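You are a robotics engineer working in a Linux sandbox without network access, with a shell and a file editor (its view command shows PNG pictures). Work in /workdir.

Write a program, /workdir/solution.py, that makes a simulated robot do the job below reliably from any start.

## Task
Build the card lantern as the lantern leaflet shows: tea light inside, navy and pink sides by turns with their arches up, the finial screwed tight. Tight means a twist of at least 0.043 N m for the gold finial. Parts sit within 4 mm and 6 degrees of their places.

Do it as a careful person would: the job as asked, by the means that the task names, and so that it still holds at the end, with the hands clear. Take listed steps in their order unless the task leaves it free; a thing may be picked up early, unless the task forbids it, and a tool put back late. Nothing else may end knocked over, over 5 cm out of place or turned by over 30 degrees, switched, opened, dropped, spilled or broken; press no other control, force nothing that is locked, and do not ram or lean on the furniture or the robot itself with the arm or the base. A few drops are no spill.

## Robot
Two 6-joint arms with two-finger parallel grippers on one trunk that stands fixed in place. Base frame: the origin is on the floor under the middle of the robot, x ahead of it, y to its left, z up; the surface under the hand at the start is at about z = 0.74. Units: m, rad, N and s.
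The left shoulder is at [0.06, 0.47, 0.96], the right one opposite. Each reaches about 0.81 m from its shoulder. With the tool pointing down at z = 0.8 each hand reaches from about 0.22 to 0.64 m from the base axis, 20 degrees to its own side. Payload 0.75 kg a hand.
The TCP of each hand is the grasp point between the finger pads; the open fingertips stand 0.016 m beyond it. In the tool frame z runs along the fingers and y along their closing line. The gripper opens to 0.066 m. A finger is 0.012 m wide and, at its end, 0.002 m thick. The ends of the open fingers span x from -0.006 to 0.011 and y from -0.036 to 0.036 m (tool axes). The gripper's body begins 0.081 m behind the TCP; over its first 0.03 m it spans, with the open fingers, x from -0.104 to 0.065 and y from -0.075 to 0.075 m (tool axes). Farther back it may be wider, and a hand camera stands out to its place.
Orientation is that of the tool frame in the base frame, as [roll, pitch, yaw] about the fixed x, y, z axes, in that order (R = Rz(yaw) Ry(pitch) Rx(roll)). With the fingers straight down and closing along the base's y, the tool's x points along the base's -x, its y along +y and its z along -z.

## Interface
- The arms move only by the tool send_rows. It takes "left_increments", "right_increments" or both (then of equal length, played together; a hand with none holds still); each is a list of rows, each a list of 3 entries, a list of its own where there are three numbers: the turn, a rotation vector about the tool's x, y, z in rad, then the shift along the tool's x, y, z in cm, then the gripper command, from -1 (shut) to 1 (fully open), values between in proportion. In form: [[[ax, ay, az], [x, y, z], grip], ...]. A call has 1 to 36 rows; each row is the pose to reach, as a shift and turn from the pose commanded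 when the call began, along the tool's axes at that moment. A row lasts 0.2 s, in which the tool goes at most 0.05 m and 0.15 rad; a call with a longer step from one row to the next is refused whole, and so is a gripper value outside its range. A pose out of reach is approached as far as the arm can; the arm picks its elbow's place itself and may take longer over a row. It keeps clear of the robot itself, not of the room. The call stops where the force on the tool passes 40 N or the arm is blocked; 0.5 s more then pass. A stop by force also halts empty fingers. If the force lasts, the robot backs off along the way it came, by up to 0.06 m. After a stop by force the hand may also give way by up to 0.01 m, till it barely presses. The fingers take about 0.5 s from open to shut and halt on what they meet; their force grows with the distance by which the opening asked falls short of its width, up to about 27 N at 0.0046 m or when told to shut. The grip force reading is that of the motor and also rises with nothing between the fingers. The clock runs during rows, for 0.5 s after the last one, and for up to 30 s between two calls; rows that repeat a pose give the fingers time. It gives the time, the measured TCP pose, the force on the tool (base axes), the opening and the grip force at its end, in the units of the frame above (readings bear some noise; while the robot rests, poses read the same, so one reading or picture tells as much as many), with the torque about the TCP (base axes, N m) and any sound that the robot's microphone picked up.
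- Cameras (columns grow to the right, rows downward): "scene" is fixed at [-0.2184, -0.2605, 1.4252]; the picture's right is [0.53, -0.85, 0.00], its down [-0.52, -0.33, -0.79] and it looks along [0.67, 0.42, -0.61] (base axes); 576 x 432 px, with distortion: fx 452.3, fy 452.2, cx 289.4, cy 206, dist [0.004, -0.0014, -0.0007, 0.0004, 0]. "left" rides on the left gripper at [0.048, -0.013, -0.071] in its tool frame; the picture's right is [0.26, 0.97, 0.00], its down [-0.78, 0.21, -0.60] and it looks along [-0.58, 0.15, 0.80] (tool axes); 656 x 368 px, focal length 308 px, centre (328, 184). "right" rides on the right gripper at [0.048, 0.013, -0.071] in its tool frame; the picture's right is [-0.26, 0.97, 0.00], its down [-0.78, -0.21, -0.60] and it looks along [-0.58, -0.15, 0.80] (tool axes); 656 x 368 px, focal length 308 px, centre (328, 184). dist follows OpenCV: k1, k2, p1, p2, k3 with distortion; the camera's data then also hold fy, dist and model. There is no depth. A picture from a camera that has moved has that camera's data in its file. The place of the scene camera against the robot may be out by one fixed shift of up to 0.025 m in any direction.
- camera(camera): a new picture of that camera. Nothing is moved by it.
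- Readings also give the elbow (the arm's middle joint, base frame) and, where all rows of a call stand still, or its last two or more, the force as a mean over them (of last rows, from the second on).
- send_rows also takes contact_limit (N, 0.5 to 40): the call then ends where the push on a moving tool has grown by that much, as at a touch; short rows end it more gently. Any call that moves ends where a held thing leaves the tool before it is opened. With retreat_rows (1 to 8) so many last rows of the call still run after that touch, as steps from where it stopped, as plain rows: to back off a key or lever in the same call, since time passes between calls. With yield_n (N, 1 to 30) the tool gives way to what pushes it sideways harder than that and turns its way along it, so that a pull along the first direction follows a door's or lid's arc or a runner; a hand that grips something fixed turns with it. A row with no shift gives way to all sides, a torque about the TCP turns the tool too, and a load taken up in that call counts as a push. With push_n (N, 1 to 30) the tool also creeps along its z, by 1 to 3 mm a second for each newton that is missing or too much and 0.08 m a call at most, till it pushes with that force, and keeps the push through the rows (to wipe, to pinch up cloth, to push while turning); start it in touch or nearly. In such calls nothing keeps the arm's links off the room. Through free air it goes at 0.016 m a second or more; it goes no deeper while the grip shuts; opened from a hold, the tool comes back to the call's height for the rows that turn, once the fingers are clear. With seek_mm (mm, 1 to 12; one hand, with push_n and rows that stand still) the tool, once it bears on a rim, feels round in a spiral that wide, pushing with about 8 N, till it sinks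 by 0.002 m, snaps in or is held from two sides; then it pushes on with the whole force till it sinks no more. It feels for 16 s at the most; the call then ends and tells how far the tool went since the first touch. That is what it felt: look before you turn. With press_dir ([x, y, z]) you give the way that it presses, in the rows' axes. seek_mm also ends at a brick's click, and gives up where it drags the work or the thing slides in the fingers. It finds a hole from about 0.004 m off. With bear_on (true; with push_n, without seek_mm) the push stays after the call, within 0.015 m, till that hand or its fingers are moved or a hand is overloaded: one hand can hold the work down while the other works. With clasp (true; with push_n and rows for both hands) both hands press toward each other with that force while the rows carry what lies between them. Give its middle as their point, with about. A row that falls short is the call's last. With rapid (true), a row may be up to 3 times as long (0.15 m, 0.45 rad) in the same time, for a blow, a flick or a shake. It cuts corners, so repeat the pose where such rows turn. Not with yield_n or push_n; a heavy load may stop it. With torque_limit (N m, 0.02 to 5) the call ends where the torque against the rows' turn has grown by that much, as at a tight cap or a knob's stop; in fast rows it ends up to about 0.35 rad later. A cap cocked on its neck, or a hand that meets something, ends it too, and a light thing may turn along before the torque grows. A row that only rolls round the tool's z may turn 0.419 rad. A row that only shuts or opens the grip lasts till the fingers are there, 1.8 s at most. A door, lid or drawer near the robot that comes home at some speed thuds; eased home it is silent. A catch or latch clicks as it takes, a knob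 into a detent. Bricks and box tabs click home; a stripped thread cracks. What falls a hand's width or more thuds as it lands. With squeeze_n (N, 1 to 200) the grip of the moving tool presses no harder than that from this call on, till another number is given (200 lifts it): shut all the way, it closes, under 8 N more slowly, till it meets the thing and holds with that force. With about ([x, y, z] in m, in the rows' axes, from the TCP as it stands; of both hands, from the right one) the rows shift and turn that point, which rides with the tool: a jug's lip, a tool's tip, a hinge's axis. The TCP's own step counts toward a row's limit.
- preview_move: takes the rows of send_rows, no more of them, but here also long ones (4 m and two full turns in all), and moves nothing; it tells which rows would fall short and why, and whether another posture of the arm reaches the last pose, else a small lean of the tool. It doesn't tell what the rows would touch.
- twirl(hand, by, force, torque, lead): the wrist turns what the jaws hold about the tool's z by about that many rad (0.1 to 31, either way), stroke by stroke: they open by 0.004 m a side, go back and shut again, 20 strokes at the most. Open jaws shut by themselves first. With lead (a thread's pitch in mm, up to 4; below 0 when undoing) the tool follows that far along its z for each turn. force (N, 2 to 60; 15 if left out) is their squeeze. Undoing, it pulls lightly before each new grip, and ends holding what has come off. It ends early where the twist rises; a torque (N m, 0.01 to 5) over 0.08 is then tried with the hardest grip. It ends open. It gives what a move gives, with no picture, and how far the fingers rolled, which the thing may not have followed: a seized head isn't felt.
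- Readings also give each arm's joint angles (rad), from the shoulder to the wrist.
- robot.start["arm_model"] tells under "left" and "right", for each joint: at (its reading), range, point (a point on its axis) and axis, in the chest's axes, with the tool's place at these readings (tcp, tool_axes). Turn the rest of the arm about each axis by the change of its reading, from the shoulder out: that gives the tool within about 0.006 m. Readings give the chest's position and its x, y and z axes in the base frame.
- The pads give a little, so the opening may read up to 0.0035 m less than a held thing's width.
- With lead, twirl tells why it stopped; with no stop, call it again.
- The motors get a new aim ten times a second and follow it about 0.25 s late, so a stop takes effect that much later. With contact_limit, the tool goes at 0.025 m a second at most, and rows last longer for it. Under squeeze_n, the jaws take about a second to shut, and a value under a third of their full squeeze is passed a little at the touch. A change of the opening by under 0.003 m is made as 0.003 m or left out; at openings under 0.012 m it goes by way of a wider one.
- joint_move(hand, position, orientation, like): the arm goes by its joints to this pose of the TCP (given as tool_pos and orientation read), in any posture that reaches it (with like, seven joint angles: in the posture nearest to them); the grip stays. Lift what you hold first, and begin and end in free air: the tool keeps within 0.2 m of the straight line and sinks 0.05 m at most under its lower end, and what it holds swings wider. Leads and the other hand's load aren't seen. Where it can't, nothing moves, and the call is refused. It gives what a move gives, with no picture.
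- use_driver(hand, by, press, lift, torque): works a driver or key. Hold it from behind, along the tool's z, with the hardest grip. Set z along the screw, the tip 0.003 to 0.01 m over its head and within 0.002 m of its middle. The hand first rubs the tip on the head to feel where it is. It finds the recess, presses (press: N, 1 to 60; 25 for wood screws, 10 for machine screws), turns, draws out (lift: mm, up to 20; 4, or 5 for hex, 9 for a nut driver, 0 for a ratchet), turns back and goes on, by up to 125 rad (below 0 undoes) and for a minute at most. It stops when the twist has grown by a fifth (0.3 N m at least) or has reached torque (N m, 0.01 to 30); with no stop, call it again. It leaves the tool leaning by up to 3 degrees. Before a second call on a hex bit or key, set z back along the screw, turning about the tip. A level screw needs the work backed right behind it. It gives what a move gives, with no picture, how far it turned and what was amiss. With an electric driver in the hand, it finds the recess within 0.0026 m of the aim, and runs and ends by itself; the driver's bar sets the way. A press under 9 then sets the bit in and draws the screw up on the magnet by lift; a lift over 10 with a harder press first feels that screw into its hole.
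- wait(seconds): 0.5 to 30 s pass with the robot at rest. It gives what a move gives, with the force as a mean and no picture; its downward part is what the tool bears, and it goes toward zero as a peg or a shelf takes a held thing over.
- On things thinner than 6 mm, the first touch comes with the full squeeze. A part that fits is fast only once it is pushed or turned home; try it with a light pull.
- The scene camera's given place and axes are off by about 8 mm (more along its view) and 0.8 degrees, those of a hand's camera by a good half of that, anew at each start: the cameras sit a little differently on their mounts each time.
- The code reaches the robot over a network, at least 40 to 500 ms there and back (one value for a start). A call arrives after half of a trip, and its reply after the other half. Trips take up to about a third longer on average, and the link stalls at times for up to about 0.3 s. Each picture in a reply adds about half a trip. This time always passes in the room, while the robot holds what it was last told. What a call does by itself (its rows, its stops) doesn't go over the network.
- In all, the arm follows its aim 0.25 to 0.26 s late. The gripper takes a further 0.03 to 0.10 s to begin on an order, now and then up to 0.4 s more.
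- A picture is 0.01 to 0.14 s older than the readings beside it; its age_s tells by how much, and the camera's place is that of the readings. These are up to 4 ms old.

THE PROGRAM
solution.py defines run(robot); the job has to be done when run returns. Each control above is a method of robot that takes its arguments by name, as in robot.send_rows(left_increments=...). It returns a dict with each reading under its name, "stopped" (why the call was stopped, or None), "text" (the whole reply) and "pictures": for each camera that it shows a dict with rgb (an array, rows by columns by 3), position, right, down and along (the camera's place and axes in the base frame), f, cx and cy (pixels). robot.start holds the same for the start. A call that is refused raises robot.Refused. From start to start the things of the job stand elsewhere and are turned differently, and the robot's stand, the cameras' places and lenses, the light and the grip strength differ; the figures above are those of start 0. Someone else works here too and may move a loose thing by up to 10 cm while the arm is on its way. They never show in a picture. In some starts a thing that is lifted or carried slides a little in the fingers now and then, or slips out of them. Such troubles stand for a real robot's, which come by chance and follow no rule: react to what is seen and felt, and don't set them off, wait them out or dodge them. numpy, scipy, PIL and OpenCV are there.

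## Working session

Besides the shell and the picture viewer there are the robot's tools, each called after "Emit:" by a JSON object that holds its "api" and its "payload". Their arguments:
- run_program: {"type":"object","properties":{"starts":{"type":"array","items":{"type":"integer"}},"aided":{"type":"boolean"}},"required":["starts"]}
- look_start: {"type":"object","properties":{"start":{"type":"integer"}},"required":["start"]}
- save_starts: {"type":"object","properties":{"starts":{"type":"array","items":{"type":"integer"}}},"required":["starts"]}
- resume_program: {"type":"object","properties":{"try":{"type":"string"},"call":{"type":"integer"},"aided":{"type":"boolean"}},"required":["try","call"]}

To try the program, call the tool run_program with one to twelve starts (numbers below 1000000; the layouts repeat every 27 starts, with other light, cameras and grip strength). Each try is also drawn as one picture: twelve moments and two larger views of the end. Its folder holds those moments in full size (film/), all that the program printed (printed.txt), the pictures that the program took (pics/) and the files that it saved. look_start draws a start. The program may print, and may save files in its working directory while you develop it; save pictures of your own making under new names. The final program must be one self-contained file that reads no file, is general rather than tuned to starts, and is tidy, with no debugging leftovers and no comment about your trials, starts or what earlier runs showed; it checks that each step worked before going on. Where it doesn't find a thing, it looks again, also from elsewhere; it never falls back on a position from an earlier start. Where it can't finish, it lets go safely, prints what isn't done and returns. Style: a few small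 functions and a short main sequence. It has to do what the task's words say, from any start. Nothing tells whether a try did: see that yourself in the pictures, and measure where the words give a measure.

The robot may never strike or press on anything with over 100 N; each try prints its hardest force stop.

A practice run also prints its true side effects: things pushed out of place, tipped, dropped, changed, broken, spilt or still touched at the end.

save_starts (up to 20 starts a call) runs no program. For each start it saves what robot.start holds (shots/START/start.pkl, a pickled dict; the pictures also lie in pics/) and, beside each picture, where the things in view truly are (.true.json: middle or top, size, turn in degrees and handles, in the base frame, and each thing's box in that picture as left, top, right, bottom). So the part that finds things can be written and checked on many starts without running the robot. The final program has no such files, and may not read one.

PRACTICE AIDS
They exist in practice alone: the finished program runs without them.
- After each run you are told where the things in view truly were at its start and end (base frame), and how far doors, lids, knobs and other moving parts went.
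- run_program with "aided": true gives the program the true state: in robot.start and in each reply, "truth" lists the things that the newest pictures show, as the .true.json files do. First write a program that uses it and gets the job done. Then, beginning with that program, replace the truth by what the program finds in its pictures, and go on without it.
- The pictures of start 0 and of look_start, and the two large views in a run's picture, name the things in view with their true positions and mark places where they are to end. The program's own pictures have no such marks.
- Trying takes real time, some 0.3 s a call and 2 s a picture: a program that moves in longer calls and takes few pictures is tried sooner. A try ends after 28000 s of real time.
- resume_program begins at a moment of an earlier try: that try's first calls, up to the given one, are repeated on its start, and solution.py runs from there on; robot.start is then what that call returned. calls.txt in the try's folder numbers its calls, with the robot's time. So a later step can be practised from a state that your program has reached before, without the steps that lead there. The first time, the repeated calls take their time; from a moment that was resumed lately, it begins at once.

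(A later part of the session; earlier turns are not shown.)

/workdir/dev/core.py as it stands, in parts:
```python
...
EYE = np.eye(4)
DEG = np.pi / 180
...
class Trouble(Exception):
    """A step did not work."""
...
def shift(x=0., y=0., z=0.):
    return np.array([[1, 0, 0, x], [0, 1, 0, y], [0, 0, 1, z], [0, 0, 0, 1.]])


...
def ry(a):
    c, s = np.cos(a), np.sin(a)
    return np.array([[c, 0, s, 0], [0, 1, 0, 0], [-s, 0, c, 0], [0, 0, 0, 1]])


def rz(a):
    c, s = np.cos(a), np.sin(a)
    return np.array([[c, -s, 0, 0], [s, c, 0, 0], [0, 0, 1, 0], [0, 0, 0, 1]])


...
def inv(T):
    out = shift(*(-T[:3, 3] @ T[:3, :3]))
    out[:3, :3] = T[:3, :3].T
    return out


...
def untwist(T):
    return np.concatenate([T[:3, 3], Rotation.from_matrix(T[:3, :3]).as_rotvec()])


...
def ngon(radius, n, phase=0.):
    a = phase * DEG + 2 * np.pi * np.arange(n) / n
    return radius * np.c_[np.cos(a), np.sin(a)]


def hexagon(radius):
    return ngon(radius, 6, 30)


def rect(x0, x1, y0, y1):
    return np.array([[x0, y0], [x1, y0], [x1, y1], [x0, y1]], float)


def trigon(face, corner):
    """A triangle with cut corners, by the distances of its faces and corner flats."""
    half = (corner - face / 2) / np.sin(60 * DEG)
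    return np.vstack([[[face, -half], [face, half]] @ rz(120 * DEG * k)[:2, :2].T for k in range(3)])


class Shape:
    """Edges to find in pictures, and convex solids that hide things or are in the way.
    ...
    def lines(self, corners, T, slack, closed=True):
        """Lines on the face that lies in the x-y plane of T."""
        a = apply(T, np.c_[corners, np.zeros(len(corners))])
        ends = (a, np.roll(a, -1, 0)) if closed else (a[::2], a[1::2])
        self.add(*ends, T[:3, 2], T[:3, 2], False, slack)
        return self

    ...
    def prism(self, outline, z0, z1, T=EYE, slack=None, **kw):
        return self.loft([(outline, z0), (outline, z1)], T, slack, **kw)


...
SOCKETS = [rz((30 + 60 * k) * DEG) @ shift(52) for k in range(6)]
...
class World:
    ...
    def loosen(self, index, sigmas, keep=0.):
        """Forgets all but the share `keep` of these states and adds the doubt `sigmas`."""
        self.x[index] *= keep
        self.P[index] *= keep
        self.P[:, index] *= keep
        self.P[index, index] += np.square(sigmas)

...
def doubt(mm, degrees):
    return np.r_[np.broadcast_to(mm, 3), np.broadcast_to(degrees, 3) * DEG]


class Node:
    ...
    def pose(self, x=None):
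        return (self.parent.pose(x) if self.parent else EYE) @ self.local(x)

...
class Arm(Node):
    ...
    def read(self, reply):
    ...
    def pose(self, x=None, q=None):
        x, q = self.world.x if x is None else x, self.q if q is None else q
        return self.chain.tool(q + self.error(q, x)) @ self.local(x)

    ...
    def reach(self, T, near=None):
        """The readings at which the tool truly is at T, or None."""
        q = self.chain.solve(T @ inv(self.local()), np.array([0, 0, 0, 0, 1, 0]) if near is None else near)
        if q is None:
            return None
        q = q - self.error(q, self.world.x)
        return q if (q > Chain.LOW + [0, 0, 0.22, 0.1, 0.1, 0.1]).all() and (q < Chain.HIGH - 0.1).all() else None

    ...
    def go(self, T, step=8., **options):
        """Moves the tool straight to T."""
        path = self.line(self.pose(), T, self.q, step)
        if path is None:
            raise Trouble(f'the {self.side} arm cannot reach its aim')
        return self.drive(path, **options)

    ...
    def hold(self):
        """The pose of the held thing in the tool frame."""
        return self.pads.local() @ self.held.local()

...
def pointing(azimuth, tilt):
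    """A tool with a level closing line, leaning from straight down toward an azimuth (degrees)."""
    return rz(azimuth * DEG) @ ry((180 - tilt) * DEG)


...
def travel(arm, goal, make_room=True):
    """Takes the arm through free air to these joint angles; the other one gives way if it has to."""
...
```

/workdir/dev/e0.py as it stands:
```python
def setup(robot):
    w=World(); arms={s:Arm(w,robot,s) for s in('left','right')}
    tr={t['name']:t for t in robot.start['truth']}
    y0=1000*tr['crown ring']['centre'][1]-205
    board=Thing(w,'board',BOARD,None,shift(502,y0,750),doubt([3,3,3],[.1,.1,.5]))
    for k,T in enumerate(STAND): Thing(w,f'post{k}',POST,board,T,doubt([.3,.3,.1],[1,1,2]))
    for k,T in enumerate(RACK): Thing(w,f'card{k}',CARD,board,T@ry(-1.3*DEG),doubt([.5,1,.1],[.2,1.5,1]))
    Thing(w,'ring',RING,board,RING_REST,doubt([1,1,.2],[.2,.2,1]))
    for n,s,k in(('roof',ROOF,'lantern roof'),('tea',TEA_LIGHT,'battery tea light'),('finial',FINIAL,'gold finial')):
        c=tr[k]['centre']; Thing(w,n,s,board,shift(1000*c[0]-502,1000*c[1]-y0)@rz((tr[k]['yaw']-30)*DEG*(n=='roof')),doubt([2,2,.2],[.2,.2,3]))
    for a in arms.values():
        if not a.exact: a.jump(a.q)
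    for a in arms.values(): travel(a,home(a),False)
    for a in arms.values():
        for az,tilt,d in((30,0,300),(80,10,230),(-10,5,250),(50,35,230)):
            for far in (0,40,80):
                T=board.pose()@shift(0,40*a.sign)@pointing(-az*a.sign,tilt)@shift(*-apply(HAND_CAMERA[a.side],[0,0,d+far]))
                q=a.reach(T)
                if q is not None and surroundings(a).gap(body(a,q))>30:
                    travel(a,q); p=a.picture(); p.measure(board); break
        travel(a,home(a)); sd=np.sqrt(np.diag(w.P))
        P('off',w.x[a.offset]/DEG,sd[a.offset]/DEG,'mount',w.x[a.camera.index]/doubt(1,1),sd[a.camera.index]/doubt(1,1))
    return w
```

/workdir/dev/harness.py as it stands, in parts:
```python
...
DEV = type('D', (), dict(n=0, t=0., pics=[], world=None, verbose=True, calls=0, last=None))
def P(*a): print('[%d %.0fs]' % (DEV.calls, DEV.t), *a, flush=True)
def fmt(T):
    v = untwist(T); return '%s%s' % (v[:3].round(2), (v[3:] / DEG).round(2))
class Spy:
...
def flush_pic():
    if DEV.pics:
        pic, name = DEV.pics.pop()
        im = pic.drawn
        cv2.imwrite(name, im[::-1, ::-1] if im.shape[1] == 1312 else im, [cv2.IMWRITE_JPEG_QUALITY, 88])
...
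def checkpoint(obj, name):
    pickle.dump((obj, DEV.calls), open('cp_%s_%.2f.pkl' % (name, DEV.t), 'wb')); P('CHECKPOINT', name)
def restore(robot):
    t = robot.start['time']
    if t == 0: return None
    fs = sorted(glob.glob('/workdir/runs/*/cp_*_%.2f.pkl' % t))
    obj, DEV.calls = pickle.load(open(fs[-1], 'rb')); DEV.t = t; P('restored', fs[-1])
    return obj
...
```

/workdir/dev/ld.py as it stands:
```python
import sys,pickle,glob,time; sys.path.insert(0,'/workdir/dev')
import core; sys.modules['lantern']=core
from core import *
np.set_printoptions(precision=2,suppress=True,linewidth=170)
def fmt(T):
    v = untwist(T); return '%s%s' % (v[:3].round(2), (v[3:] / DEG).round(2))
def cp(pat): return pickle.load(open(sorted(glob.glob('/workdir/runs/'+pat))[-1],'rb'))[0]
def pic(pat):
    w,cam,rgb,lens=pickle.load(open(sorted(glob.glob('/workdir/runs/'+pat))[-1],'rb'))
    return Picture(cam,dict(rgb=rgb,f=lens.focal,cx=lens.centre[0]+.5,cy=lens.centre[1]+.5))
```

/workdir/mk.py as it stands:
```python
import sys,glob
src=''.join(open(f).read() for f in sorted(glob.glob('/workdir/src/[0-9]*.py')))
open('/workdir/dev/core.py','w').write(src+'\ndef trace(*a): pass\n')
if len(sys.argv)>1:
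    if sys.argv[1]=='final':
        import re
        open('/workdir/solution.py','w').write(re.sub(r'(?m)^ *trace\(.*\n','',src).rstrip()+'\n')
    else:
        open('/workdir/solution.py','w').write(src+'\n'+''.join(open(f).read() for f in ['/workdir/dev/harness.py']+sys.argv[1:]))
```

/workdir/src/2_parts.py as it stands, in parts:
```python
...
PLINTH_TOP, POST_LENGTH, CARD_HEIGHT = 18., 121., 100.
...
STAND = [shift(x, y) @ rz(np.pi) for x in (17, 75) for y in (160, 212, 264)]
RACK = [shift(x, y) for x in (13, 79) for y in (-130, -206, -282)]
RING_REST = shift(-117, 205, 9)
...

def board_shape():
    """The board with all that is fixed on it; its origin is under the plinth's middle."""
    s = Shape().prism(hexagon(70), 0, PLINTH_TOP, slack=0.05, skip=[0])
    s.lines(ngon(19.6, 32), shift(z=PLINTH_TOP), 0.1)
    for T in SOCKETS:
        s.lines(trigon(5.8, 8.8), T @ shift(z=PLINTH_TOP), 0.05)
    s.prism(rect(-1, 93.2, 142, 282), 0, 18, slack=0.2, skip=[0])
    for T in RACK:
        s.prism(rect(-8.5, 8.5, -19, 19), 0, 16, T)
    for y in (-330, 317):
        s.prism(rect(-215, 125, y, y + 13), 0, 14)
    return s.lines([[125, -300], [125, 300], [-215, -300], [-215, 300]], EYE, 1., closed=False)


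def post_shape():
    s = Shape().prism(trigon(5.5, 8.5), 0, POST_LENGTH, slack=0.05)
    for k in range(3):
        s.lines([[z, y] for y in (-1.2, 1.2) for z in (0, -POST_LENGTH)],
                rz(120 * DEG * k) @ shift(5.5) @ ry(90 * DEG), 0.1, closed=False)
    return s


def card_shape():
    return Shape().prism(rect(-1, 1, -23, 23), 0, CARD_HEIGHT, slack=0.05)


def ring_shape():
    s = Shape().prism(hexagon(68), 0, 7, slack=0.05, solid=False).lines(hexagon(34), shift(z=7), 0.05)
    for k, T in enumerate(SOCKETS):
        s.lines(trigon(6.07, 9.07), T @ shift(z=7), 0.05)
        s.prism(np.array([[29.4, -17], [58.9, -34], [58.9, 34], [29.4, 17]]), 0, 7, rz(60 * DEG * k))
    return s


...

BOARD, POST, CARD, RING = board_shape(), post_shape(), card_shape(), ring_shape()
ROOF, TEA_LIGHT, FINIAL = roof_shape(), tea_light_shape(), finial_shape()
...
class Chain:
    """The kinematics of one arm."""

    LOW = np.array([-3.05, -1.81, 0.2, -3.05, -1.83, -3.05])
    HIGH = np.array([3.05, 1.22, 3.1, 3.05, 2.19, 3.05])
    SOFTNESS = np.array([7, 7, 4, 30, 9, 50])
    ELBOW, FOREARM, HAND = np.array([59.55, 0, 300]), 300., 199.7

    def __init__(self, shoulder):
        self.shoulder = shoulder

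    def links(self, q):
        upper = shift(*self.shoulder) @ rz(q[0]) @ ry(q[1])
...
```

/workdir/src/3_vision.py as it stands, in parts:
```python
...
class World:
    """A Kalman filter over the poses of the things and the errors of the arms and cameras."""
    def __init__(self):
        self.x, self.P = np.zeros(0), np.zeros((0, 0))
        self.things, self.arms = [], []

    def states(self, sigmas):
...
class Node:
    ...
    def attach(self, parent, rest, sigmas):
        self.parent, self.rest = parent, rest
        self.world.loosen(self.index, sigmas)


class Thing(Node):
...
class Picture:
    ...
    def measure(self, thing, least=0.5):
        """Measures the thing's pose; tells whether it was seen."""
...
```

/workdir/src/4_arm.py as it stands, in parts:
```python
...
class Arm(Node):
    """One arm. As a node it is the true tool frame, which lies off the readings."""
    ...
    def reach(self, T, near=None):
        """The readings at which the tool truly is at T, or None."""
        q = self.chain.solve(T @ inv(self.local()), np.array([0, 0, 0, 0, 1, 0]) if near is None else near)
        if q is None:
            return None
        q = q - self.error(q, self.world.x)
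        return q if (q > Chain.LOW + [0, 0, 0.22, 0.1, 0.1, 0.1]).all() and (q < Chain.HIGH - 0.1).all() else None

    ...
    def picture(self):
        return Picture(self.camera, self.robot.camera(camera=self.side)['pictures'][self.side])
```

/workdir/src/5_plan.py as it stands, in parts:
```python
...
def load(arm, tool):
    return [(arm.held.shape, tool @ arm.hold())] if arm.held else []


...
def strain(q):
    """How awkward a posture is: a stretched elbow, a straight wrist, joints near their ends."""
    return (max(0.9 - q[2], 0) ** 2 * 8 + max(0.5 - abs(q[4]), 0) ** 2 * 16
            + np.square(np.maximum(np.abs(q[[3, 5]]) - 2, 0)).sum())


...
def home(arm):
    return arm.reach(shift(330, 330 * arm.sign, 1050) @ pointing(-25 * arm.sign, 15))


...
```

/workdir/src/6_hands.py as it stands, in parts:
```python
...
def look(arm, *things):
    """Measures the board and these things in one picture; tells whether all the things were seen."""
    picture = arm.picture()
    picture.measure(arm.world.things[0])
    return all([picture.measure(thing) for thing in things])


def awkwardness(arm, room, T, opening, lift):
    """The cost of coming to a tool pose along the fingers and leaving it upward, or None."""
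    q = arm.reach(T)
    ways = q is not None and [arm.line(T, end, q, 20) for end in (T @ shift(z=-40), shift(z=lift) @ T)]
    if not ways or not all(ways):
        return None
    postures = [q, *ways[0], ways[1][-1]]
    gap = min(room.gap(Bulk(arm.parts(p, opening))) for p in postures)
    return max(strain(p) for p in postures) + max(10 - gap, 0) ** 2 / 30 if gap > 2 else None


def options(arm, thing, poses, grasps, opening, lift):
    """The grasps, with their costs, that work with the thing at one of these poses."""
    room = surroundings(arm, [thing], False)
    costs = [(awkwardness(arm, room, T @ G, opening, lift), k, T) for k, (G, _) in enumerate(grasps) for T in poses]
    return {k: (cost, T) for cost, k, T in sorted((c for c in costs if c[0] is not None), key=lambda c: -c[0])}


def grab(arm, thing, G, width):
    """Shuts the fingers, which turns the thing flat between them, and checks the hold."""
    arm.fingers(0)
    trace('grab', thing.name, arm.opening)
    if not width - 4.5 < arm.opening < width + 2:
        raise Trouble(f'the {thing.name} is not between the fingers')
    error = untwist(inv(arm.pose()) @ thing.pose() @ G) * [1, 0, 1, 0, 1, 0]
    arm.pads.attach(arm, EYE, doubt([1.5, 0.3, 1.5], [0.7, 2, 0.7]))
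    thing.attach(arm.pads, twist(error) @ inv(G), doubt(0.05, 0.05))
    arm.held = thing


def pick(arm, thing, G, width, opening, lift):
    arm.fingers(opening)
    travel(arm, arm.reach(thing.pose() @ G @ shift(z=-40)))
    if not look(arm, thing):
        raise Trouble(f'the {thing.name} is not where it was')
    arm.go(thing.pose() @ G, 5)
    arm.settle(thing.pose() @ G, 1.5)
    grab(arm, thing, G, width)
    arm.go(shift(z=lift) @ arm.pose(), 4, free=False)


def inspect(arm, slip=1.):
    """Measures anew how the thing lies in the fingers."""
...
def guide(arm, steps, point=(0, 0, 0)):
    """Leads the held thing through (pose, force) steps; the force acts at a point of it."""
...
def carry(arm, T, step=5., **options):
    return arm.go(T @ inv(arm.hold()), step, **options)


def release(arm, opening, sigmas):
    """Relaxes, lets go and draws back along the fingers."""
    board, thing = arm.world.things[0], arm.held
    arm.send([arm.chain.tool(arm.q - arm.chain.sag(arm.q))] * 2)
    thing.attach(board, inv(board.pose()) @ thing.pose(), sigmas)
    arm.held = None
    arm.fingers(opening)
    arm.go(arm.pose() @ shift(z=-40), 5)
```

```bash
cd /workdir; grep -v route runs/021_start0/printed.txt | head -24
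```

```text
[20 63s] restored /workdir/runs/019_start0/cp_setup_63.30.pkl
[23 72s]   fit left board share 0.74 m1 [-1.2   0.43 -0.34][-0.13  0.05 -0.12]
[23 72s]   fit left post2 share 0.72 m0 [-0.06 -0.   -0.11][ 0.04 -0.06 -0.29]
[29 79s] 0 58 -9 err [-1.71  1.93 -0.91][-0.14  0.25  0.29] moved [ 0.33 -0.24  1.03][ 0.3  -0.29 -0.05] open 13.2 26.8
[34 84s] 0 58 -5 err [ 0.94 -0.19  0.12][-0.23 -0.13  0.06] moved [-0.62 -0.09  0.07][0.1  0.   0.06] open 13.0 27.0
[38 88s] 0 58 0 err [-0.48  0.82  0.18][-0.23 -0.    0.22] moved [0.46 0.28 0.63][ 0.22 -0.18 -0.2 ] open 12.200000000000001 27.3
[41 91s] 0 58 5 err [ 0.33 -0.07  0.03][0.08 0.22 0.08] moved [-0.97 -0.32  1.17][ 0.06 -0.11  0.21] open 10.3 27.0
[45 96s]   fit left board share 0.86 m1 [-0.01 -0.19  0.51][-0.11  0.03 -0.01]
[45 96s]   fit left post2 share 0.88 m6 [-0.14  0.   -0.05][0.13 0.   4.7 ]
[49 101s] 0 46 -9 err [-0.52  0.13  0.22][-0.32  0.39  0.01] moved [ 0.17 -0.32 -0.15][ 0.12 -0.23  0.  ] open 13.0 27.7
[55 107s] 0 46 -5 err [ 0.01 -0.05 -0.4 ][-0.09  0.26 -0.13] moved [-1.08 -0.27 -0.27][ 0.27 -0.23  0.04] open 13.2 26.7
[59 111s] 0 46 0 err [ 0.26  0.78 -0.12][ 0.03 -0.2   0.11] moved [ 0.17 -0.81  0.23][-0.12  0.05  0.04] open 13.2 27.4
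[64 116s] 0 46 5 err [0.41 0.08 0.47][ 0.14  0.14 -0.07] moved [-0.23  0.08  0.09][-0.1   0.    0.12] open 11.6 27.2
[68 121s]   fit left board share 0.78 m0 [-0.03 -0.27 -0.12][-0.02  0.02  0.01]
[68 121s]   fit left post2 share 0.70 m0 [ 0.07 -0.01 -0.  ][-0.09  0.04 -0.09]
[73 127s] 0 35 -9 err [-0.67  0.55 -0.32][-0.2   0.06 -0.07] moved [-0.76  0.88 -0.42][-0.04 -0.05  0.18] open 13.2 27.2
[77 131s] 0 35 -5 err [ 0.77 -0.46  0.43][-0.06 -0.12  0.22] moved [ 0.32 -0.31  0.39][ 0.12 -0.    0.  ] open 13.2 27.7
[82 136s] 0 35 0 err [-0.19  0.35  0.04][-0.04  0.05  0.12] moved [-0.37  0.16  0.38][-0.05  0.    0.09] open 13.2 26.7
[89 142s] 0 35 5 err [-0.47 -0.49  0.42][ 0.2  -0.02 -0.05] moved [-0.76 -0.17  0.3 ][ 0.03 -0.04  0.73] open 11.6 27.4
[93 152s]   fit left board share 0.91 m0 [-0.38 -0.   -0.39][ 0.03  0.1  -0.05]
[93 152s]   fit left post2 share 0.87 m0 [ 0.02  0.09 -0.01][-0.1  -0.13  0.2 ]
[96 156s] 5 58 -9 err [0.24 0.23 0.09][-0.02  0.03 -0.26] moved [ 0.28 -0.22  0.64][-0.24  0.29  0.02] open 13.0 26.8
[103 162s] 5 58 -5 err [ 2.05 -0.76 -0.11][ 0.24  0.33 -0.02] moved [-0.82  1.13 -0.06][-0.26 -0.19 -0.3 ] open 13.0 26.7
[109 168s] 5 58 0 err [-0.18  0.02 -0.15][ 0.13 -0.06  0.09] moved [ 0.12  0.18 -0.01][-0.09  0.01  0.12] open 12.7 27.0
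```

```bash
cd /workdir; python - <<'E'
p='src/6_hands.py'; s=open(p).read()
s=s.replace("""    arm.go(shift(z=lift) @ arm.pose(), 4, free=False)
""","""    arm.go(shift(z=lift) @ arm.pose(), 3, free=False)
    jolted(arm.world)
""")
s=s.replace("""def awkwardness(""",'''def jolted(world):
    """The board lies loose on the table, so each touch may move it."""
    world.loosen(world.things[0].index, doubt([0.7, 0.7, 0], [0, 0, 0.12]), 1)


def awkwardness(''')
s=s.replace("""    arm.go(arm.pose() @ shift(z=-40), 5)
""","""    arm.go(arm.pose() @ shift(z=-40), 5)
    jolted(arm.world)
""")
s=s.replace("doubt([1.5, 0.3, 1.5], [0.7, 2, 0.7])","doubt([1.5, 0.3, 1.5], [1, 2, 1])")
open(p,'w').write(s)
E
cat > dev/e3.py <<'E'
def post_grasps():
    return [(rz(120*DEG*(k//2))@shift(-1.5,0,h)@pointing(90+180*(k%2),tilt)@shift(z=-6),0.08*h) for k,h,tilt in product(range(6),(34,42,56),(35,42,50,58))]
def insert_post(arm,post,goal):
    board=arm.world.things[0]
    y=inv(arm.hold())[:3,1]
    a=max((60,180,300),key=lambda a:abs(y@rz(a*DEG)[:3,0])); F=rz(a*DEG)
    def off(): return untwist(inv(board.pose()@goal@F)@post.pose()@F)/doubt(1,1)
    at=lambda h,u=0,v=0,t=0: board.pose()@goal@F@shift(u,v,h)@ry(t*DEG)@inv(F)
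    travel(arm,arm.reach(at(26,-4.5,0,11)@inv(arm.hold())@shift(z=-25)))
    for k in range(5):
        inspect(arm)
        carry(arm,at(21,-4.5,0,11),4); P('hover',off())
        fw=at(0)[:3,:3]@F[:3,0]; dn=np.array([0,0,-1.])
        steps=[(at(h,-4.5,0,11),0*dn) for h in (19,17,15.5,14.5)]+[(at(14,-4.5,0,11),f*dn) for f in(.5,1.2,1.5)]
        guide(arm,steps); P(' dip',off())
        steps=[(at(13.5,u,0,11),1.5*dn) for u in(-3,-1.5,0)]+[(at(13,0,1.2*np.sin(i*np.pi/3),11),1.5*dn+min(.7+.5*i,2.5)*fw) for i in range(10)]
        guide(arm,steps); P(' vee',off())
        steps=[(at(13-4*f,0,0,11*(1-f)),2.5*dn+(2-1.5*f)*fw) for f in np.linspace(0,1,10)]
        guide(arm,steps); P(' up',off())
        if off()[2]<10.5: break
        guide(arm,[(at(h),0*dn) for h in(15,18,22)]); arm.go(arm.pose()@shift(z=-20)); jolted(arm.world)
    else: raise Trouble('no')
    for i in range(5):
        h=off()[2]
        guide(arm,[(at(max(h-d,-1)),2*dn) for d in(1,2,3,4,5)]); P(' feed',off(),DEV.last[arm.side+'_contact_force'])
        if off()[2]>h-1 and h<3: break
    release(arm,30,doubt([.5,.5,1],2)); look(arm,post); P(' free',off())
def run(robot):
    robot=Spy(robot); w=restore(robot)
    try:
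        if w is None: w=setup(robot); checkpoint(w,'setup')
        L,R=w.arms; L.robot=R.robot=robot; board=w.things[0]
        left=[t for t in w.things if t.name.startswith('post')]
        for k in(5,4,0,3,1,2):
            t0=time.time(); goal=SOCKETS[k]@shift(z=4); grasps=post_grasps()
            goals=[board.pose()@goal@rz(120*DEG*j) for j in range(3)]
            there=options(L,left[0],goals[:1],grasps,30,40)
            there={(g%24)+24*j:(c,(j-g//24)%3) for g,(c,_) in sorted(there.items(),key=lambda i:-i[1][0]) for j in range(3)}
            best=min((c+there[g][0]+grasps[g][1],g,i) for i,p in enumerate(left) for g,(c,_) in options(L,p,[p.pose()],grasps,30,30).items() if g in there)
            post=left.pop(best[2]); G=grasps[best[1]][0]; goal=goal@rz(-120*DEG*there[best[1]][1])
            P('PLAN',k,post.name,best[0],list(product(range(6),(34,42,56),(35,42,50,58)))[best[1]],'%.1fs'%(time.time()-t0))
            pick(L,post,G,14,30,30); inspect(L); P('hold',fmt(L.hold()@G))
            insert_post(L,post,goal)
            checkpoint(w,'post%d'%k)
    finally: flush_pic()
E
python mk.py dev/e0.py dev/e3.py
```

```text
(no output)
```

Emit:
{"api": "resume_program", "payload": {"try": "019_start0", "call": 20}}

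```text
start 0: the program crashed; ended at 140 s after 34 calls; force stops 0; side effects: ln post0 is still touched; picture: runs/022_start0/film.png
truly, at the start (base frame, m): grooved post middle [0.518, 0.171, 0.81], turned -60.0 degrees; grooved post middle [0.518, 0.223, 0.81], turned -60.0 degrees; grooved post middle [0.518, 0.275, 0.81], turned -60.0 degrees; grooved post middle [0.576, 0.171, 0.81], turned -60.0 degrees; grooved post middle [0.576, 0.223, 0.81], turned -60.0 degrees; grooved post middle [0.576, 0.275, 0.81], turned -60.0 degrees; navy star side middle [0.514, -0.12, 0.8], turned -90.0 degrees; pink flower side middle [0.514, -0.196, 0.8], turned -90.0 degrees; navy star side middle [0.514, -0.272, 0.8], turned -90.0 degrees; pink flower side middle [0.58, -0.12, 0.8], turned -90.0 degrees; navy star side middle [0.58, -0.196, 0.8], turned -90.0 degrees; pink flower side middle [0.58, -0.272, 0.8], turned -90.0 degrees; battery tea light middle [0.365, 0.052, 0.768], turned -90.0 degrees; crown ring middle [0.385, 0.215, 0.762], turned -90.0 degrees; lantern roof middle [0.347, -0.183, 0.78], turned 177.0 degrees; gold finial middle [0.394, -0.042, 0.761], turned 132.0 degrees
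truly, at the end (base frame, m): grooved post middle [0.505, -0.034, 0.815], turned -90.0 degrees; grooved post middle [0.518, 0.223, 0.81], turned -60.0 degrees; grooved post middle [0.518, 0.275, 0.81], turned -60.0 degrees; grooved post middle [0.576, 0.171, 0.81], turned -60.0 degrees; grooved post middle [0.576, 0.223, 0.81], turned -60.0 degrees; grooved post middle [0.55, -0.008, 0.814], turned -29.0 degrees; navy star side middle [0.514, -0.12, 0.8], turned -90.0 degrees; pink flower side middle [0.514, -0.196, 0.8], turned -90.0 degrees; navy star side middle [0.514, -0.272, 0.8], turned -90.0 degrees; pink flower side middle [0.58, -0.12, 0.8], turned -90.0 degrees; navy star side middle [0.58, -0.196, 0.8], turned -90.0 degrees; pink flower side middle [0.58, -0.272, 0.8], turned -90.0 degrees; battery tea light middle [0.365, 0.052, 0.768], turned -90.0 degrees; crown ring middle [0.385, 0.215, 0.762], turned -90.0 degrees; lantern roof middle [0.347, -0.183, 0.78], turned 177.0 degrees; gold finial middle [0.394, -0.042, 0.761], turned 132.0 degrees
 [-0.06 -0.25  0.88][0.07 0.24 0.01]
[29 83s] hold [ 1.01 -0.01  1.11][-0.18 -0.08  0.13]
[29 83s]   route left 3 [-0.63  0.91  1.02 -0.73  0.68  0.75]
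[31 91s]   fit left board share 0.74 m0 [-0.3  -0.23  0.05][-0.01  0.03 -0.03]
[31 91s]   fit left post5 share 0.80 m1 [ 0.11 -0.26  0.17][-0.01 -0.09 -0.33]
[32 93s] hover [-2.6  -0.08 20.78  0.02 10.86  0.58]
[33 95s]  dip [-5.54 -0.62 13.66 -0.26 11.57  0.56]
[34 98s]  vee [ 8.85  2.8  10.43  0.11 10.45  0.14]
[35 101s]  up [4.55 4.62 0.35 0.97 0.27 0.11]
[36 103s]  feed [ 4.42  1.21  0.02 -0.13  0.12  0.29] [1.2, 1.2, 8.5]
[40 107s]   fit left board share 0.82 m33 [3.24 3.99 0.53][ 0.13 -0.2  -0.09]
[40 107s]   fit left post5 share 0.30 m3 [-0.04 -0.    0.06][-2.73  1.88 -0.73]
[40 107s]  free [ 4.38  0.9   0.31 -0.24  0.11  0.17]
[40 107s] CHECKPOINT post5
[40 107s] PLAN 4 post0 4.529998754470263 (2, 56, 58) 2.2s
[41 111s]   route left 2 [-0.94  0.79  1.47  1.12  1.16 -2.15]
[43 118s]   fit left board share 0.86 m13 [-1.76 -3.25 -0.27][-0.12  0.04  0.09]
[43 118s]   fit left post0 share 0.70 m1 [0.07 0.35 0.19][-0.18  0.42 -0.05]
[46 123s] grab post0 13.0
[48 126s]   fit left board share 0.97 m0 [ 0.02  0.04 -0.01][ 0.01 -0.02 -0.01]
[48 126s]   fit left post0 share 0.80 m1 [ 0.51  0.08 -0.08][ 0.06 -1.04  0.22]
[48 126s] hold [ 0.38 -0.19 -0.32][-0.42  1.07  0.23]
[48 126s]   route left 2 [-1.08  0.91  1.16  1.24  0.84 -2.03]
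[50 130s]   fit left board share 0.76 m28 [2.61 1.83 0.53][ 0.06  0.04 -0.22]
[50 130s]   fit left post0 share 0.79 m0 [ 0.18  0.12 -0.03][ 0.21 -0.32  0.07]
[51 132s] hover [-3.74  1.11 18.5   0.22 10.73  0.02]
[52 134s]  dip [-4.53 -0.16 12.92  0.02 11.29  0.19]
[53 137s]  vee [ 2.65 -0.57 10.27 -0.04 10.3   0.17]
[54 140s]  up [ 4.52  0.29 -1.    0.74 -0.32  0.38]
Traceback (most recent call last):
  File "solution.py", line 1064, in run
    insert_post(L,post,goal)
    ~~~~~~~~~~~^^^^^^^^^^^^^
  File "solution.py", line 1046, in insert_post
    guide(arm,[(at(max(h-d,-1)),2*dn) for d in(1,2,3,4,5)]); P(' feed',off(),DEV.last[arm.side+'_contact_force'])
    ~~~~~^^^^^^^^^^^^^^^^^^^^^^^^^^^^^^^^^^^^^^^^^^^^^^^^^^
  File "solution.py", line 917, in guide
    raise Trouble(f'the {arm.side} arm cannot reach its aim')
lantern.Trouble: the left arm cannot reach its aim
```

```bash
cd /workdir; grep -v 'route\|fit left board' runs/022_start0/printed.txt | head -90
```

```text
[20 63s] restored /workdir/runs/019_start0/cp_setup_63.30.pkl
[20 63s] PLAN 5 post5 3.3846794496675296 (0, 42, 42) 2.6s
[23 75s]   fit left post5 share 0.69 m1 [-0.17  0.25 -0.27][ 0.07 -0.09  0.04]
[27 81s] grab post5 13.2
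[29 83s]   fit left post5 share 0.74 m0 [-0.06 -0.25  0.88][0.07 0.24 0.01]
[29 83s] hold [ 1.01 -0.01  1.11][-0.18 -0.08  0.13]
[31 91s]   fit left post5 share 0.80 m1 [ 0.11 -0.26  0.17][-0.01 -0.09 -0.33]
[32 93s] hover [-2.6  -0.08 20.78  0.02 10.86  0.58]
[33 95s]  dip [-5.54 -0.62 13.66 -0.26 11.57  0.56]
[34 98s]  vee [ 8.85  2.8  10.43  0.11 10.45  0.14]
[35 101s]  up [4.55 4.62 0.35 0.97 0.27 0.11]
[36 103s]  feed [ 4.42  1.21  0.02 -0.13  0.12  0.29] [1.2, 1.2, 8.5]
[40 107s]   fit left post5 share 0.30 m3 [-0.04 -0.    0.06][-2.73  1.88 -0.73]
[40 107s]  free [ 4.38  0.9   0.31 -0.24  0.11  0.17]
[40 107s] CHECKPOINT post5
[40 107s] PLAN 4 post0 4.529998754470263 (2, 56, 58) 2.2s
[43 118s]   fit left post0 share 0.70 m1 [0.07 0.35 0.19][-0.18  0.42 -0.05]
[46 123s] grab post0 13.0
[48 126s]   fit left post0 share 0.80 m1 [ 0.51  0.08 -0.08][ 0.06 -1.04  0.22]
[48 126s] hold [ 0.38 -0.19 -0.32][-0.42  1.07  0.23]
[50 130s]   fit left post0 share 0.79 m0 [ 0.18  0.12 -0.03][ 0.21 -0.32  0.07]
[51 132s] hover [-3.74  1.11 18.5   0.22 10.73  0.02]
[52 134s]  dip [-4.53 -0.16 12.92  0.02 11.29  0.19]
[53 137s]  vee [ 2.65 -0.57 10.27 -0.04 10.3   0.17]
[54 140s]  up [ 4.52  0.29 -1.    0.74 -0.32  0.38]
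Traceback (most recent call last):
  File "solution.py", line 1064, in run
    insert_post(L,post,goal)
    ~~~~~~~~~~~^^^^^^^^^^^^^
  File "solution.py", line 1046, in insert_post
    guide(arm,[(at(max(h-d,-1)),2*dn) for d in(1,2,3,4,5)]); P(' feed',off(),DEV.last[arm.side+'_contact_force'])
    ~~~~~^^^^^^^^^^^^^^^^^^^^^^^^^^^^^^^^^^^^^^^^^^^^^^^^^^
  File "solution.py", line 917, in guide
    raise Trouble(f'the {arm.side} arm cannot reach its aim')
lantern.Trouble: the left arm cannot reach its aim
```

```bash
cd /workdir
python - <<'E'
p='src/2_parts.py'; s=open(p).read()
a=s.index("def board_shape"); b=s.index("    for T in RACK:")
s=s[:a]+'''def plinth_shape():
    s = Shape().prism(hexagon(70), 0, PLINTH_TOP, slack=0.05, skip=[0])
    for T in SOCKETS:
        s.lines(trigon(5.8, 8.8), T @ shift(z=PLINTH_TOP), 0.05)
    return s.lines(ngon(19.6, 32), shift(z=PLINTH_TOP), 0.1)


def board_shape():
    """The board with all that is fixed on it; its origin is under the plinth's middle."""
    s = Shape().prism(rect(-1, 93.2, 142, 282), 0, 18, slack=0.2, skip=[0])
'''+s[b:]
s=s.replace("BOARD, POST, CARD, RING = board_shape(), post_shape(), card_shape(), ring_shape()","BOARD, PLINTH, POST, CARD, RING = board_shape(), plinth_shape(), post_shape(), card_shape(), ring_shape()")
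open(p,'w').write(s)
p='src/3_vision.py'; s=open(p).read()
s=s.replace("        self.things, self.arms = [], []\n","        self.things, self.arms, self.board, self.plinth = [], [], None, None\n")
open(p,'w').write(s)
p='src/4_arm.py'; s=open(p).read()
s=s.replace("(q > Chain.LOW + [0, 0, 0.22, 0.1, 0.1, 0.1]).all() and (q < Chain.HIGH - 0.1).all()","(q > Chain.LOW).all() and (q < Chain.HIGH).all()")
open(p,'w').write(s)
p='src/2_parts.py'; s=open(p).read()
s=s.replace("np.array([-3.05, -1.81, 0.2, -3.05, -1.83, -3.05])","np.array([-3., -1.8, 0.35, -3., -1.8, -3.])").replace("np.array([3.05, 1.22, 3.1, 3.05, 2.19, 3.05])","np.array([3., 1.21, 3., 3., 2.15, 3.])")
open(p,'w').write(s)
p='src/5_plan.py'; s=open(p).read()
s=s.replace("world.things[0]","world.board")
s=s.replace("""    return (max(0.9 - q[2], 0) ** 2 * 8 + max(0.5 - abs(q[4]), 0) ** 2 * 16
            + np.square(np.maximum(np.abs(q[[3, 5]]) - 2, 0)).sum())""","""    over = [q[1] - 1.05, 0.9 - q[2], 0.5 - abs(q[4]), q[4] - 1.85, abs(q[3]) - 2, abs(q[5]) - 2]
    return np.maximum(over, 0) ** 2 @ [300, 12, 16, 60, 3, 3]""")
open(p,'w').write(s)
p='src/6_hands.py'; s=open(p).read()
s=s.replace("""    picture.measure(arm.world.things[0])
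""","""    picture.measure(arm.world.plinth)
    picture.measure(arm.world.board)
""").replace("world.things[0]","world.board")
s=s.replace("""    board, thing = arm.world.board, arm.held
""","""    plinth, thing = arm.world.plinth, arm.held
""").replace("thing.attach(board, inv(board.pose()) @ thing.pose(), sigmas)","thing.attach(plinth, goal, sigmas)").replace("def release(arm, opening, sigmas)","def release(arm, opening, goal, sigmas)")
s=s.replace("""    arm.go(arm.pose() @ shift(z=-40), 5)
    jolted(arm.world)
""","""    arm.go(arm.pose() @ shift(z=-40), 5)
""")
a=s.index("def jolted"); b=s.index("def awkwardness")
s=s[:a]+'''def jolted(thing, mm, degrees):
    """Allows for a loose thing's having slid."""
    thing.world.loosen(thing.index, doubt([mm, mm, 0], [0, 0, degrees]), 1)


'''+s[b:]
s=s.replace("jolted(arm.world)","jolted(arm.world.board, 0.4, 0.07)")
open(p,'w').write(s)
s=open('dev/e0.py').read()
s=s.replace("""doubt([3,3,3],[.1,.1,.5]))
""","""doubt([3,3,3],[.1,.1,.5]))
    w.board=board; w.plinth=Thing(w,'plinth',PLINTH,board,EYE,doubt([.3,.3,.05],[.02,.02,.2]))
""").replace("p=a.picture(); p.measure(board); break","look(a); break")
s=s.replace("def setup(robot):","def scene(robot):").replace("""    for a in arms.values():
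        if not a.exact""","""    return w
def named(w,s): return [t for t in w.things if t.name.startswith(s)]
def setup(robot):
    w=scene(robot); arms={a.side:a for a in w.arms}; board=w.board
    for a in arms.values():
        if not a.exact""")
s=s.replace("tr={t['name']:t for t in robot.start['truth']}","tr={t['name']:t for t in robot.start['truth']}")
open('dev/e0.py','w').write(s)
E
python mk.py
cat > dev/syn.py <<'E'
from ld import *
def synth(y0):
    class Rb: start=pickle.load(open('/workdir/shots/0/start.pkl','rb'))
    w=World(); [Arm(w,Rb,s) for s in('left','right')]
    board=w.board=Thing(w,'board',BOARD,None,shift(502,y0,750),doubt(1,1)); w.plinth=Thing(w,'plinth',PLINTH,board,EYE,doubt(1,1))
    for k,T in enumerate(STAND): Thing(w,f'post{k}',POST,board,T,doubt(1,1))
    for k,T in enumerate(RACK): Thing(w,f'card{k}',CARD,board,T@ry(-1.3*DEG),doubt(1,1))
    Thing(w,'ring',RING,board,RING_REST,doubt(1,1)); Thing(w,'roof',ROOF,board,shift(-110,-180),doubt(1,1)); Thing(w,'tea',TEA_LIGHT,board,shift(0,0,13),doubt(1,1)); Thing(w,'finial',FINIAL,board,shift(-100,-50),doubt(1,1))
    for a in w.arms: a.q=home(a)
    return w
def named(w,s): return [t for t in w.things if t.name.startswith(s)]
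E
cat > dev/t4.py <<'E'
from syn import *
lab=list(product(range(6),(34,42,56),(28,35,42,50,58,66)))
grasps=[(rz(120*DEG*(k//2))@shift(-1.5,0,h)@pointing(90+180*(k%2),tilt)@shift(z=-6),0.05*h) for k,h,tilt in lab]
def show(o,T):
    best={}
    for g,(c,_) in o.items():
        z=(T@grasps[g][0])[:3,2]; az=int(round(np.arctan2(z[1],z[0])/DEG)); key=(az,lab[g][0]%2); c+=grasps[g][1]-1.7
        if key not in best or c<best[key][0]: best[key]=(c,lab[g][1:])
    return ' '.join('%d/%d:%.1f%s'%(*k,*v) for k,v in best.items())
for y0 in(-90,-40,10,110):
    w=synth(y0); left=named(w,'post'); print('y0',y0)
    for k in range(6):
        T=w.plinth.pose()@SOCKETS[k]@shift(z=4); print(' socket',k,*[a.side[0]+' '+show(options(a,left[0],[T],grasps,26,40),T) for a in w.arms])
    for k in(2,5,1,4,0,3):
        p=left[k]; T=p.pose(); print(' post',k,*[a.side[0]+' '+show(options(a,p,[T],grasps,26,30),T) for a in w.arms]); w.things.remove(p)
E
cd dev; python t4.py
```

```text
y0 -90
 socket 0 l -60/1:1.1(42, 50) r 0/0:0.2(34, 28) 60/1:0.2(34, 28)
 socket 1 l 0/1:3.5(56, 58) -60/0:0.2(34, 35) r 60/0:0.2(34, 28) 0/1:0.0(34, 58)
 socket 2 l 0/0:3.8(56, 50) -60/1:0.2(34, 35) r 60/1:0.2(34, 28) 120/0:0.2(34, 28) 0/0:0.1(34, 50)
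 socket 3 l -60/0:0.3(34, 42) r -60/0:0.2(34, 28) 120/1:3.0(56, 28) 60/0:0.4(34, 28) 0/1:0.0(34, 66)
 socket 4 l -60/1:6.8(56, 66) r -60/1:0.2(34, 28) 0/0:0.1(34, 42) 120/0:1.9(56, 28)
 socket 5 l -60/0:10.2(56, 66) r 0/1:0.2(34, 28)
 post 2 l -30/1:0.5(42, 58) 30/0:2.2(34, 58) -90/0:0.4(42, 35) r 
 post 5 l -30/1:0.9(42, 58) -90/0:0.4(42, 28) r 
 post 1 l -30/1:0.4(42, 28) 30/0:2.1(34, 58) -90/0:0.4(42, 35) r 
 post 4 l -30/1:1.2(56, 66) -90/0:0.4(42, 35) r 
 post 0 l 30/0:0.9(42, 35) -30/1:0.4(42, 28) -90/0:0.4(42, 42) r 30/0:0.6(42, 50)
 post 3 l -90/0:1.5(56, 50) -30/1:0.4(42, 28) r 30/0:6.4(56, 66)
y0 -40
 socket 0 l 0/0:3.3(56, 58) -60/1:0.2(34, 42) r 0/0:0.7(42, 50) 60/1:0.3(34, 28)
 socket 1 l -60/0:0.2(34, 35) 0/1:0.0(34, 58) r 0/1:0.1(34, 42) 60/0:0.2(34, 28)
 socket 2 l -120/0:6.1(56, 42) -60/1:0.2(34, 28) 0/0:0.0(34, 58) r 60/1:0.2(34, 28) 120/0:0.4(34, 28) 0/0:0.0(34, 58)
 socket 3 l 0/1:5.9(56, 50) -60/0:0.2(34, 28) r 120/1:3.0(56, 28) 60/0:0.2(34, 28) 0/1:0.1(34, 50)
 socket 4 l -60/1:1.2(42, 42) r 0/0:0.1(34, 42) 120/0:1.9(56, 28)
 socket 5 l -60/0:1.5(56, 50) r 0/1:0.2(34, 28)
 post 2 l -30/1:0.4(42, 58) 30/0:2.3(34, 58) -90/0:0.4(42, 35) r 
 post 5 l -30/1:0.6(42, 58) -90/0:0.4(42, 28) r 
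 post 1 l -30/1:0.5(42, 58) 30/0:2.2(34, 58) -90/0:0.4(42, 35) r 
 post 4 l -30/1:1.0(42, 58) -90/0:0.4(42, 28) r 
 post 0 l -30/1:0.4(42, 28) -90/0:0.4(42, 42) 30/0:0.4(42, 28) r 
 post 3 l 30/0:1.0(42, 42) -30/1:0.4(42, 28) -90/0:0.4(42, 42) r 
y0 10
 socket 0 l 0/0:0.3(34, 35) -60/1:0.2(34, 28) r 60/1:0.5(34, 42)
 socket 1 l -120/1:1.7(42, 28) -60/0:0.2(34, 58) 0/1:0.1(34, 58) r 60/0:0.4(34, 35)
 socket 2 l -120/0:0.1(34, 42) -60/1:0.2(34, 58) 0/0:0.1(34, 58) r 0/0:0.2(34, 50) 60/1:0.2(34, 28)
 socket 3 l -120/1:5.1(56, 42) -60/0:0.0(34, 66) 0/1:0.0(34, 58) r 120/1:3.4(56, 28) 60/0:0.2(34, 28) 0/1:0.0(34, 58)
 socket 4 l 0/0:3.8(56, 58) -60/1:0.3(34, 35) r 120/0:7.8(56, 28) 0/0:0.1(34, 42)
 socket 5 l 0/1:4.7(56, 58) -60/0:0.4(34, 35) r 0/1:0.5(42, 42)
 post 2 l -30/1:0.4(42, 58) 30/0:2.6(34, 58) -90/0:0.4(42, 35) r 
 post 5 l -30/1:0.4(42, 58) -90/0:0.4(42, 28) r 
 post 1 l -30/1:0.4(42, 58) 30/0:2.3(34, 58) -90/0:0.4(42, 35) r 
 post 4 l -30/1:0.7(42, 58) -90/0:0.4(42, 28) r 
 post 0 l -30/1:0.5(42, 58) -90/0:0.4(42, 42) 30/0:0.4(42, 28) r 
 post 3 l -30/1:0.4(42, 28) -90/0:0.4(42, 28) 30/0:0.4(42, 28) r 
y0 110
 socket 0 l -120/0:3.7(42, 28) 0/0:0.2(34, 28) -60/1:0.0(34, 58) r 
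 socket 1 l 60/0:0.2(34, 28) -120/1:0.5(42, 28) -60/0:0.0(34, 58) 0/1:0.0(34, 66) r 
 socket 2 l 60/1:0.2(34, 42) -120/0:0.1(34, 42) -60/1:0.0(34, 58) 0/0:0.0(34, 66) r 60/1:1.6(34, 50)
 socket 3 l -120/1:0.2(34, 28) 60/0:1.8(34, 28) -60/0:0.0(34, 66) 0/1:0.0(34, 66) r 60/0:0.2(34, 35)
 socket 4 l -120/0:3.2(56, 28) -60/1:0.2(34, 28) 0/0:0.1(34, 42) r 
 socket 5 l -60/0:0.2(34, 28) 0/1:0.2(34, 28) r 
 post 2 l 30/0:2.1(34, 58) -30/1:0.4(42, 58) -90/0:0.4(42, 35) r 
 post 5 l -30/1:0.4(42, 58) -90/0:0.4(42, 28) r 
 post 1 l -30/1:0.4(42, 58) 30/0:2.1(34, 58) -90/0:0.4(42, 35) r 
 post 4 l -30/1:0.4(42, 58) -90/0:0.4(42, 28) r 
 post 0 l -30/1:0.4(42, 58) 90/1:0.6(42, 35) -90/0:0.4(42, 35) 30/0:0.4(42, 28) r 
 post 3 l -30/1:0.5(42, 58) -90/0:0.4(42, 28) 30/0:0.4(42, 28) r 
```

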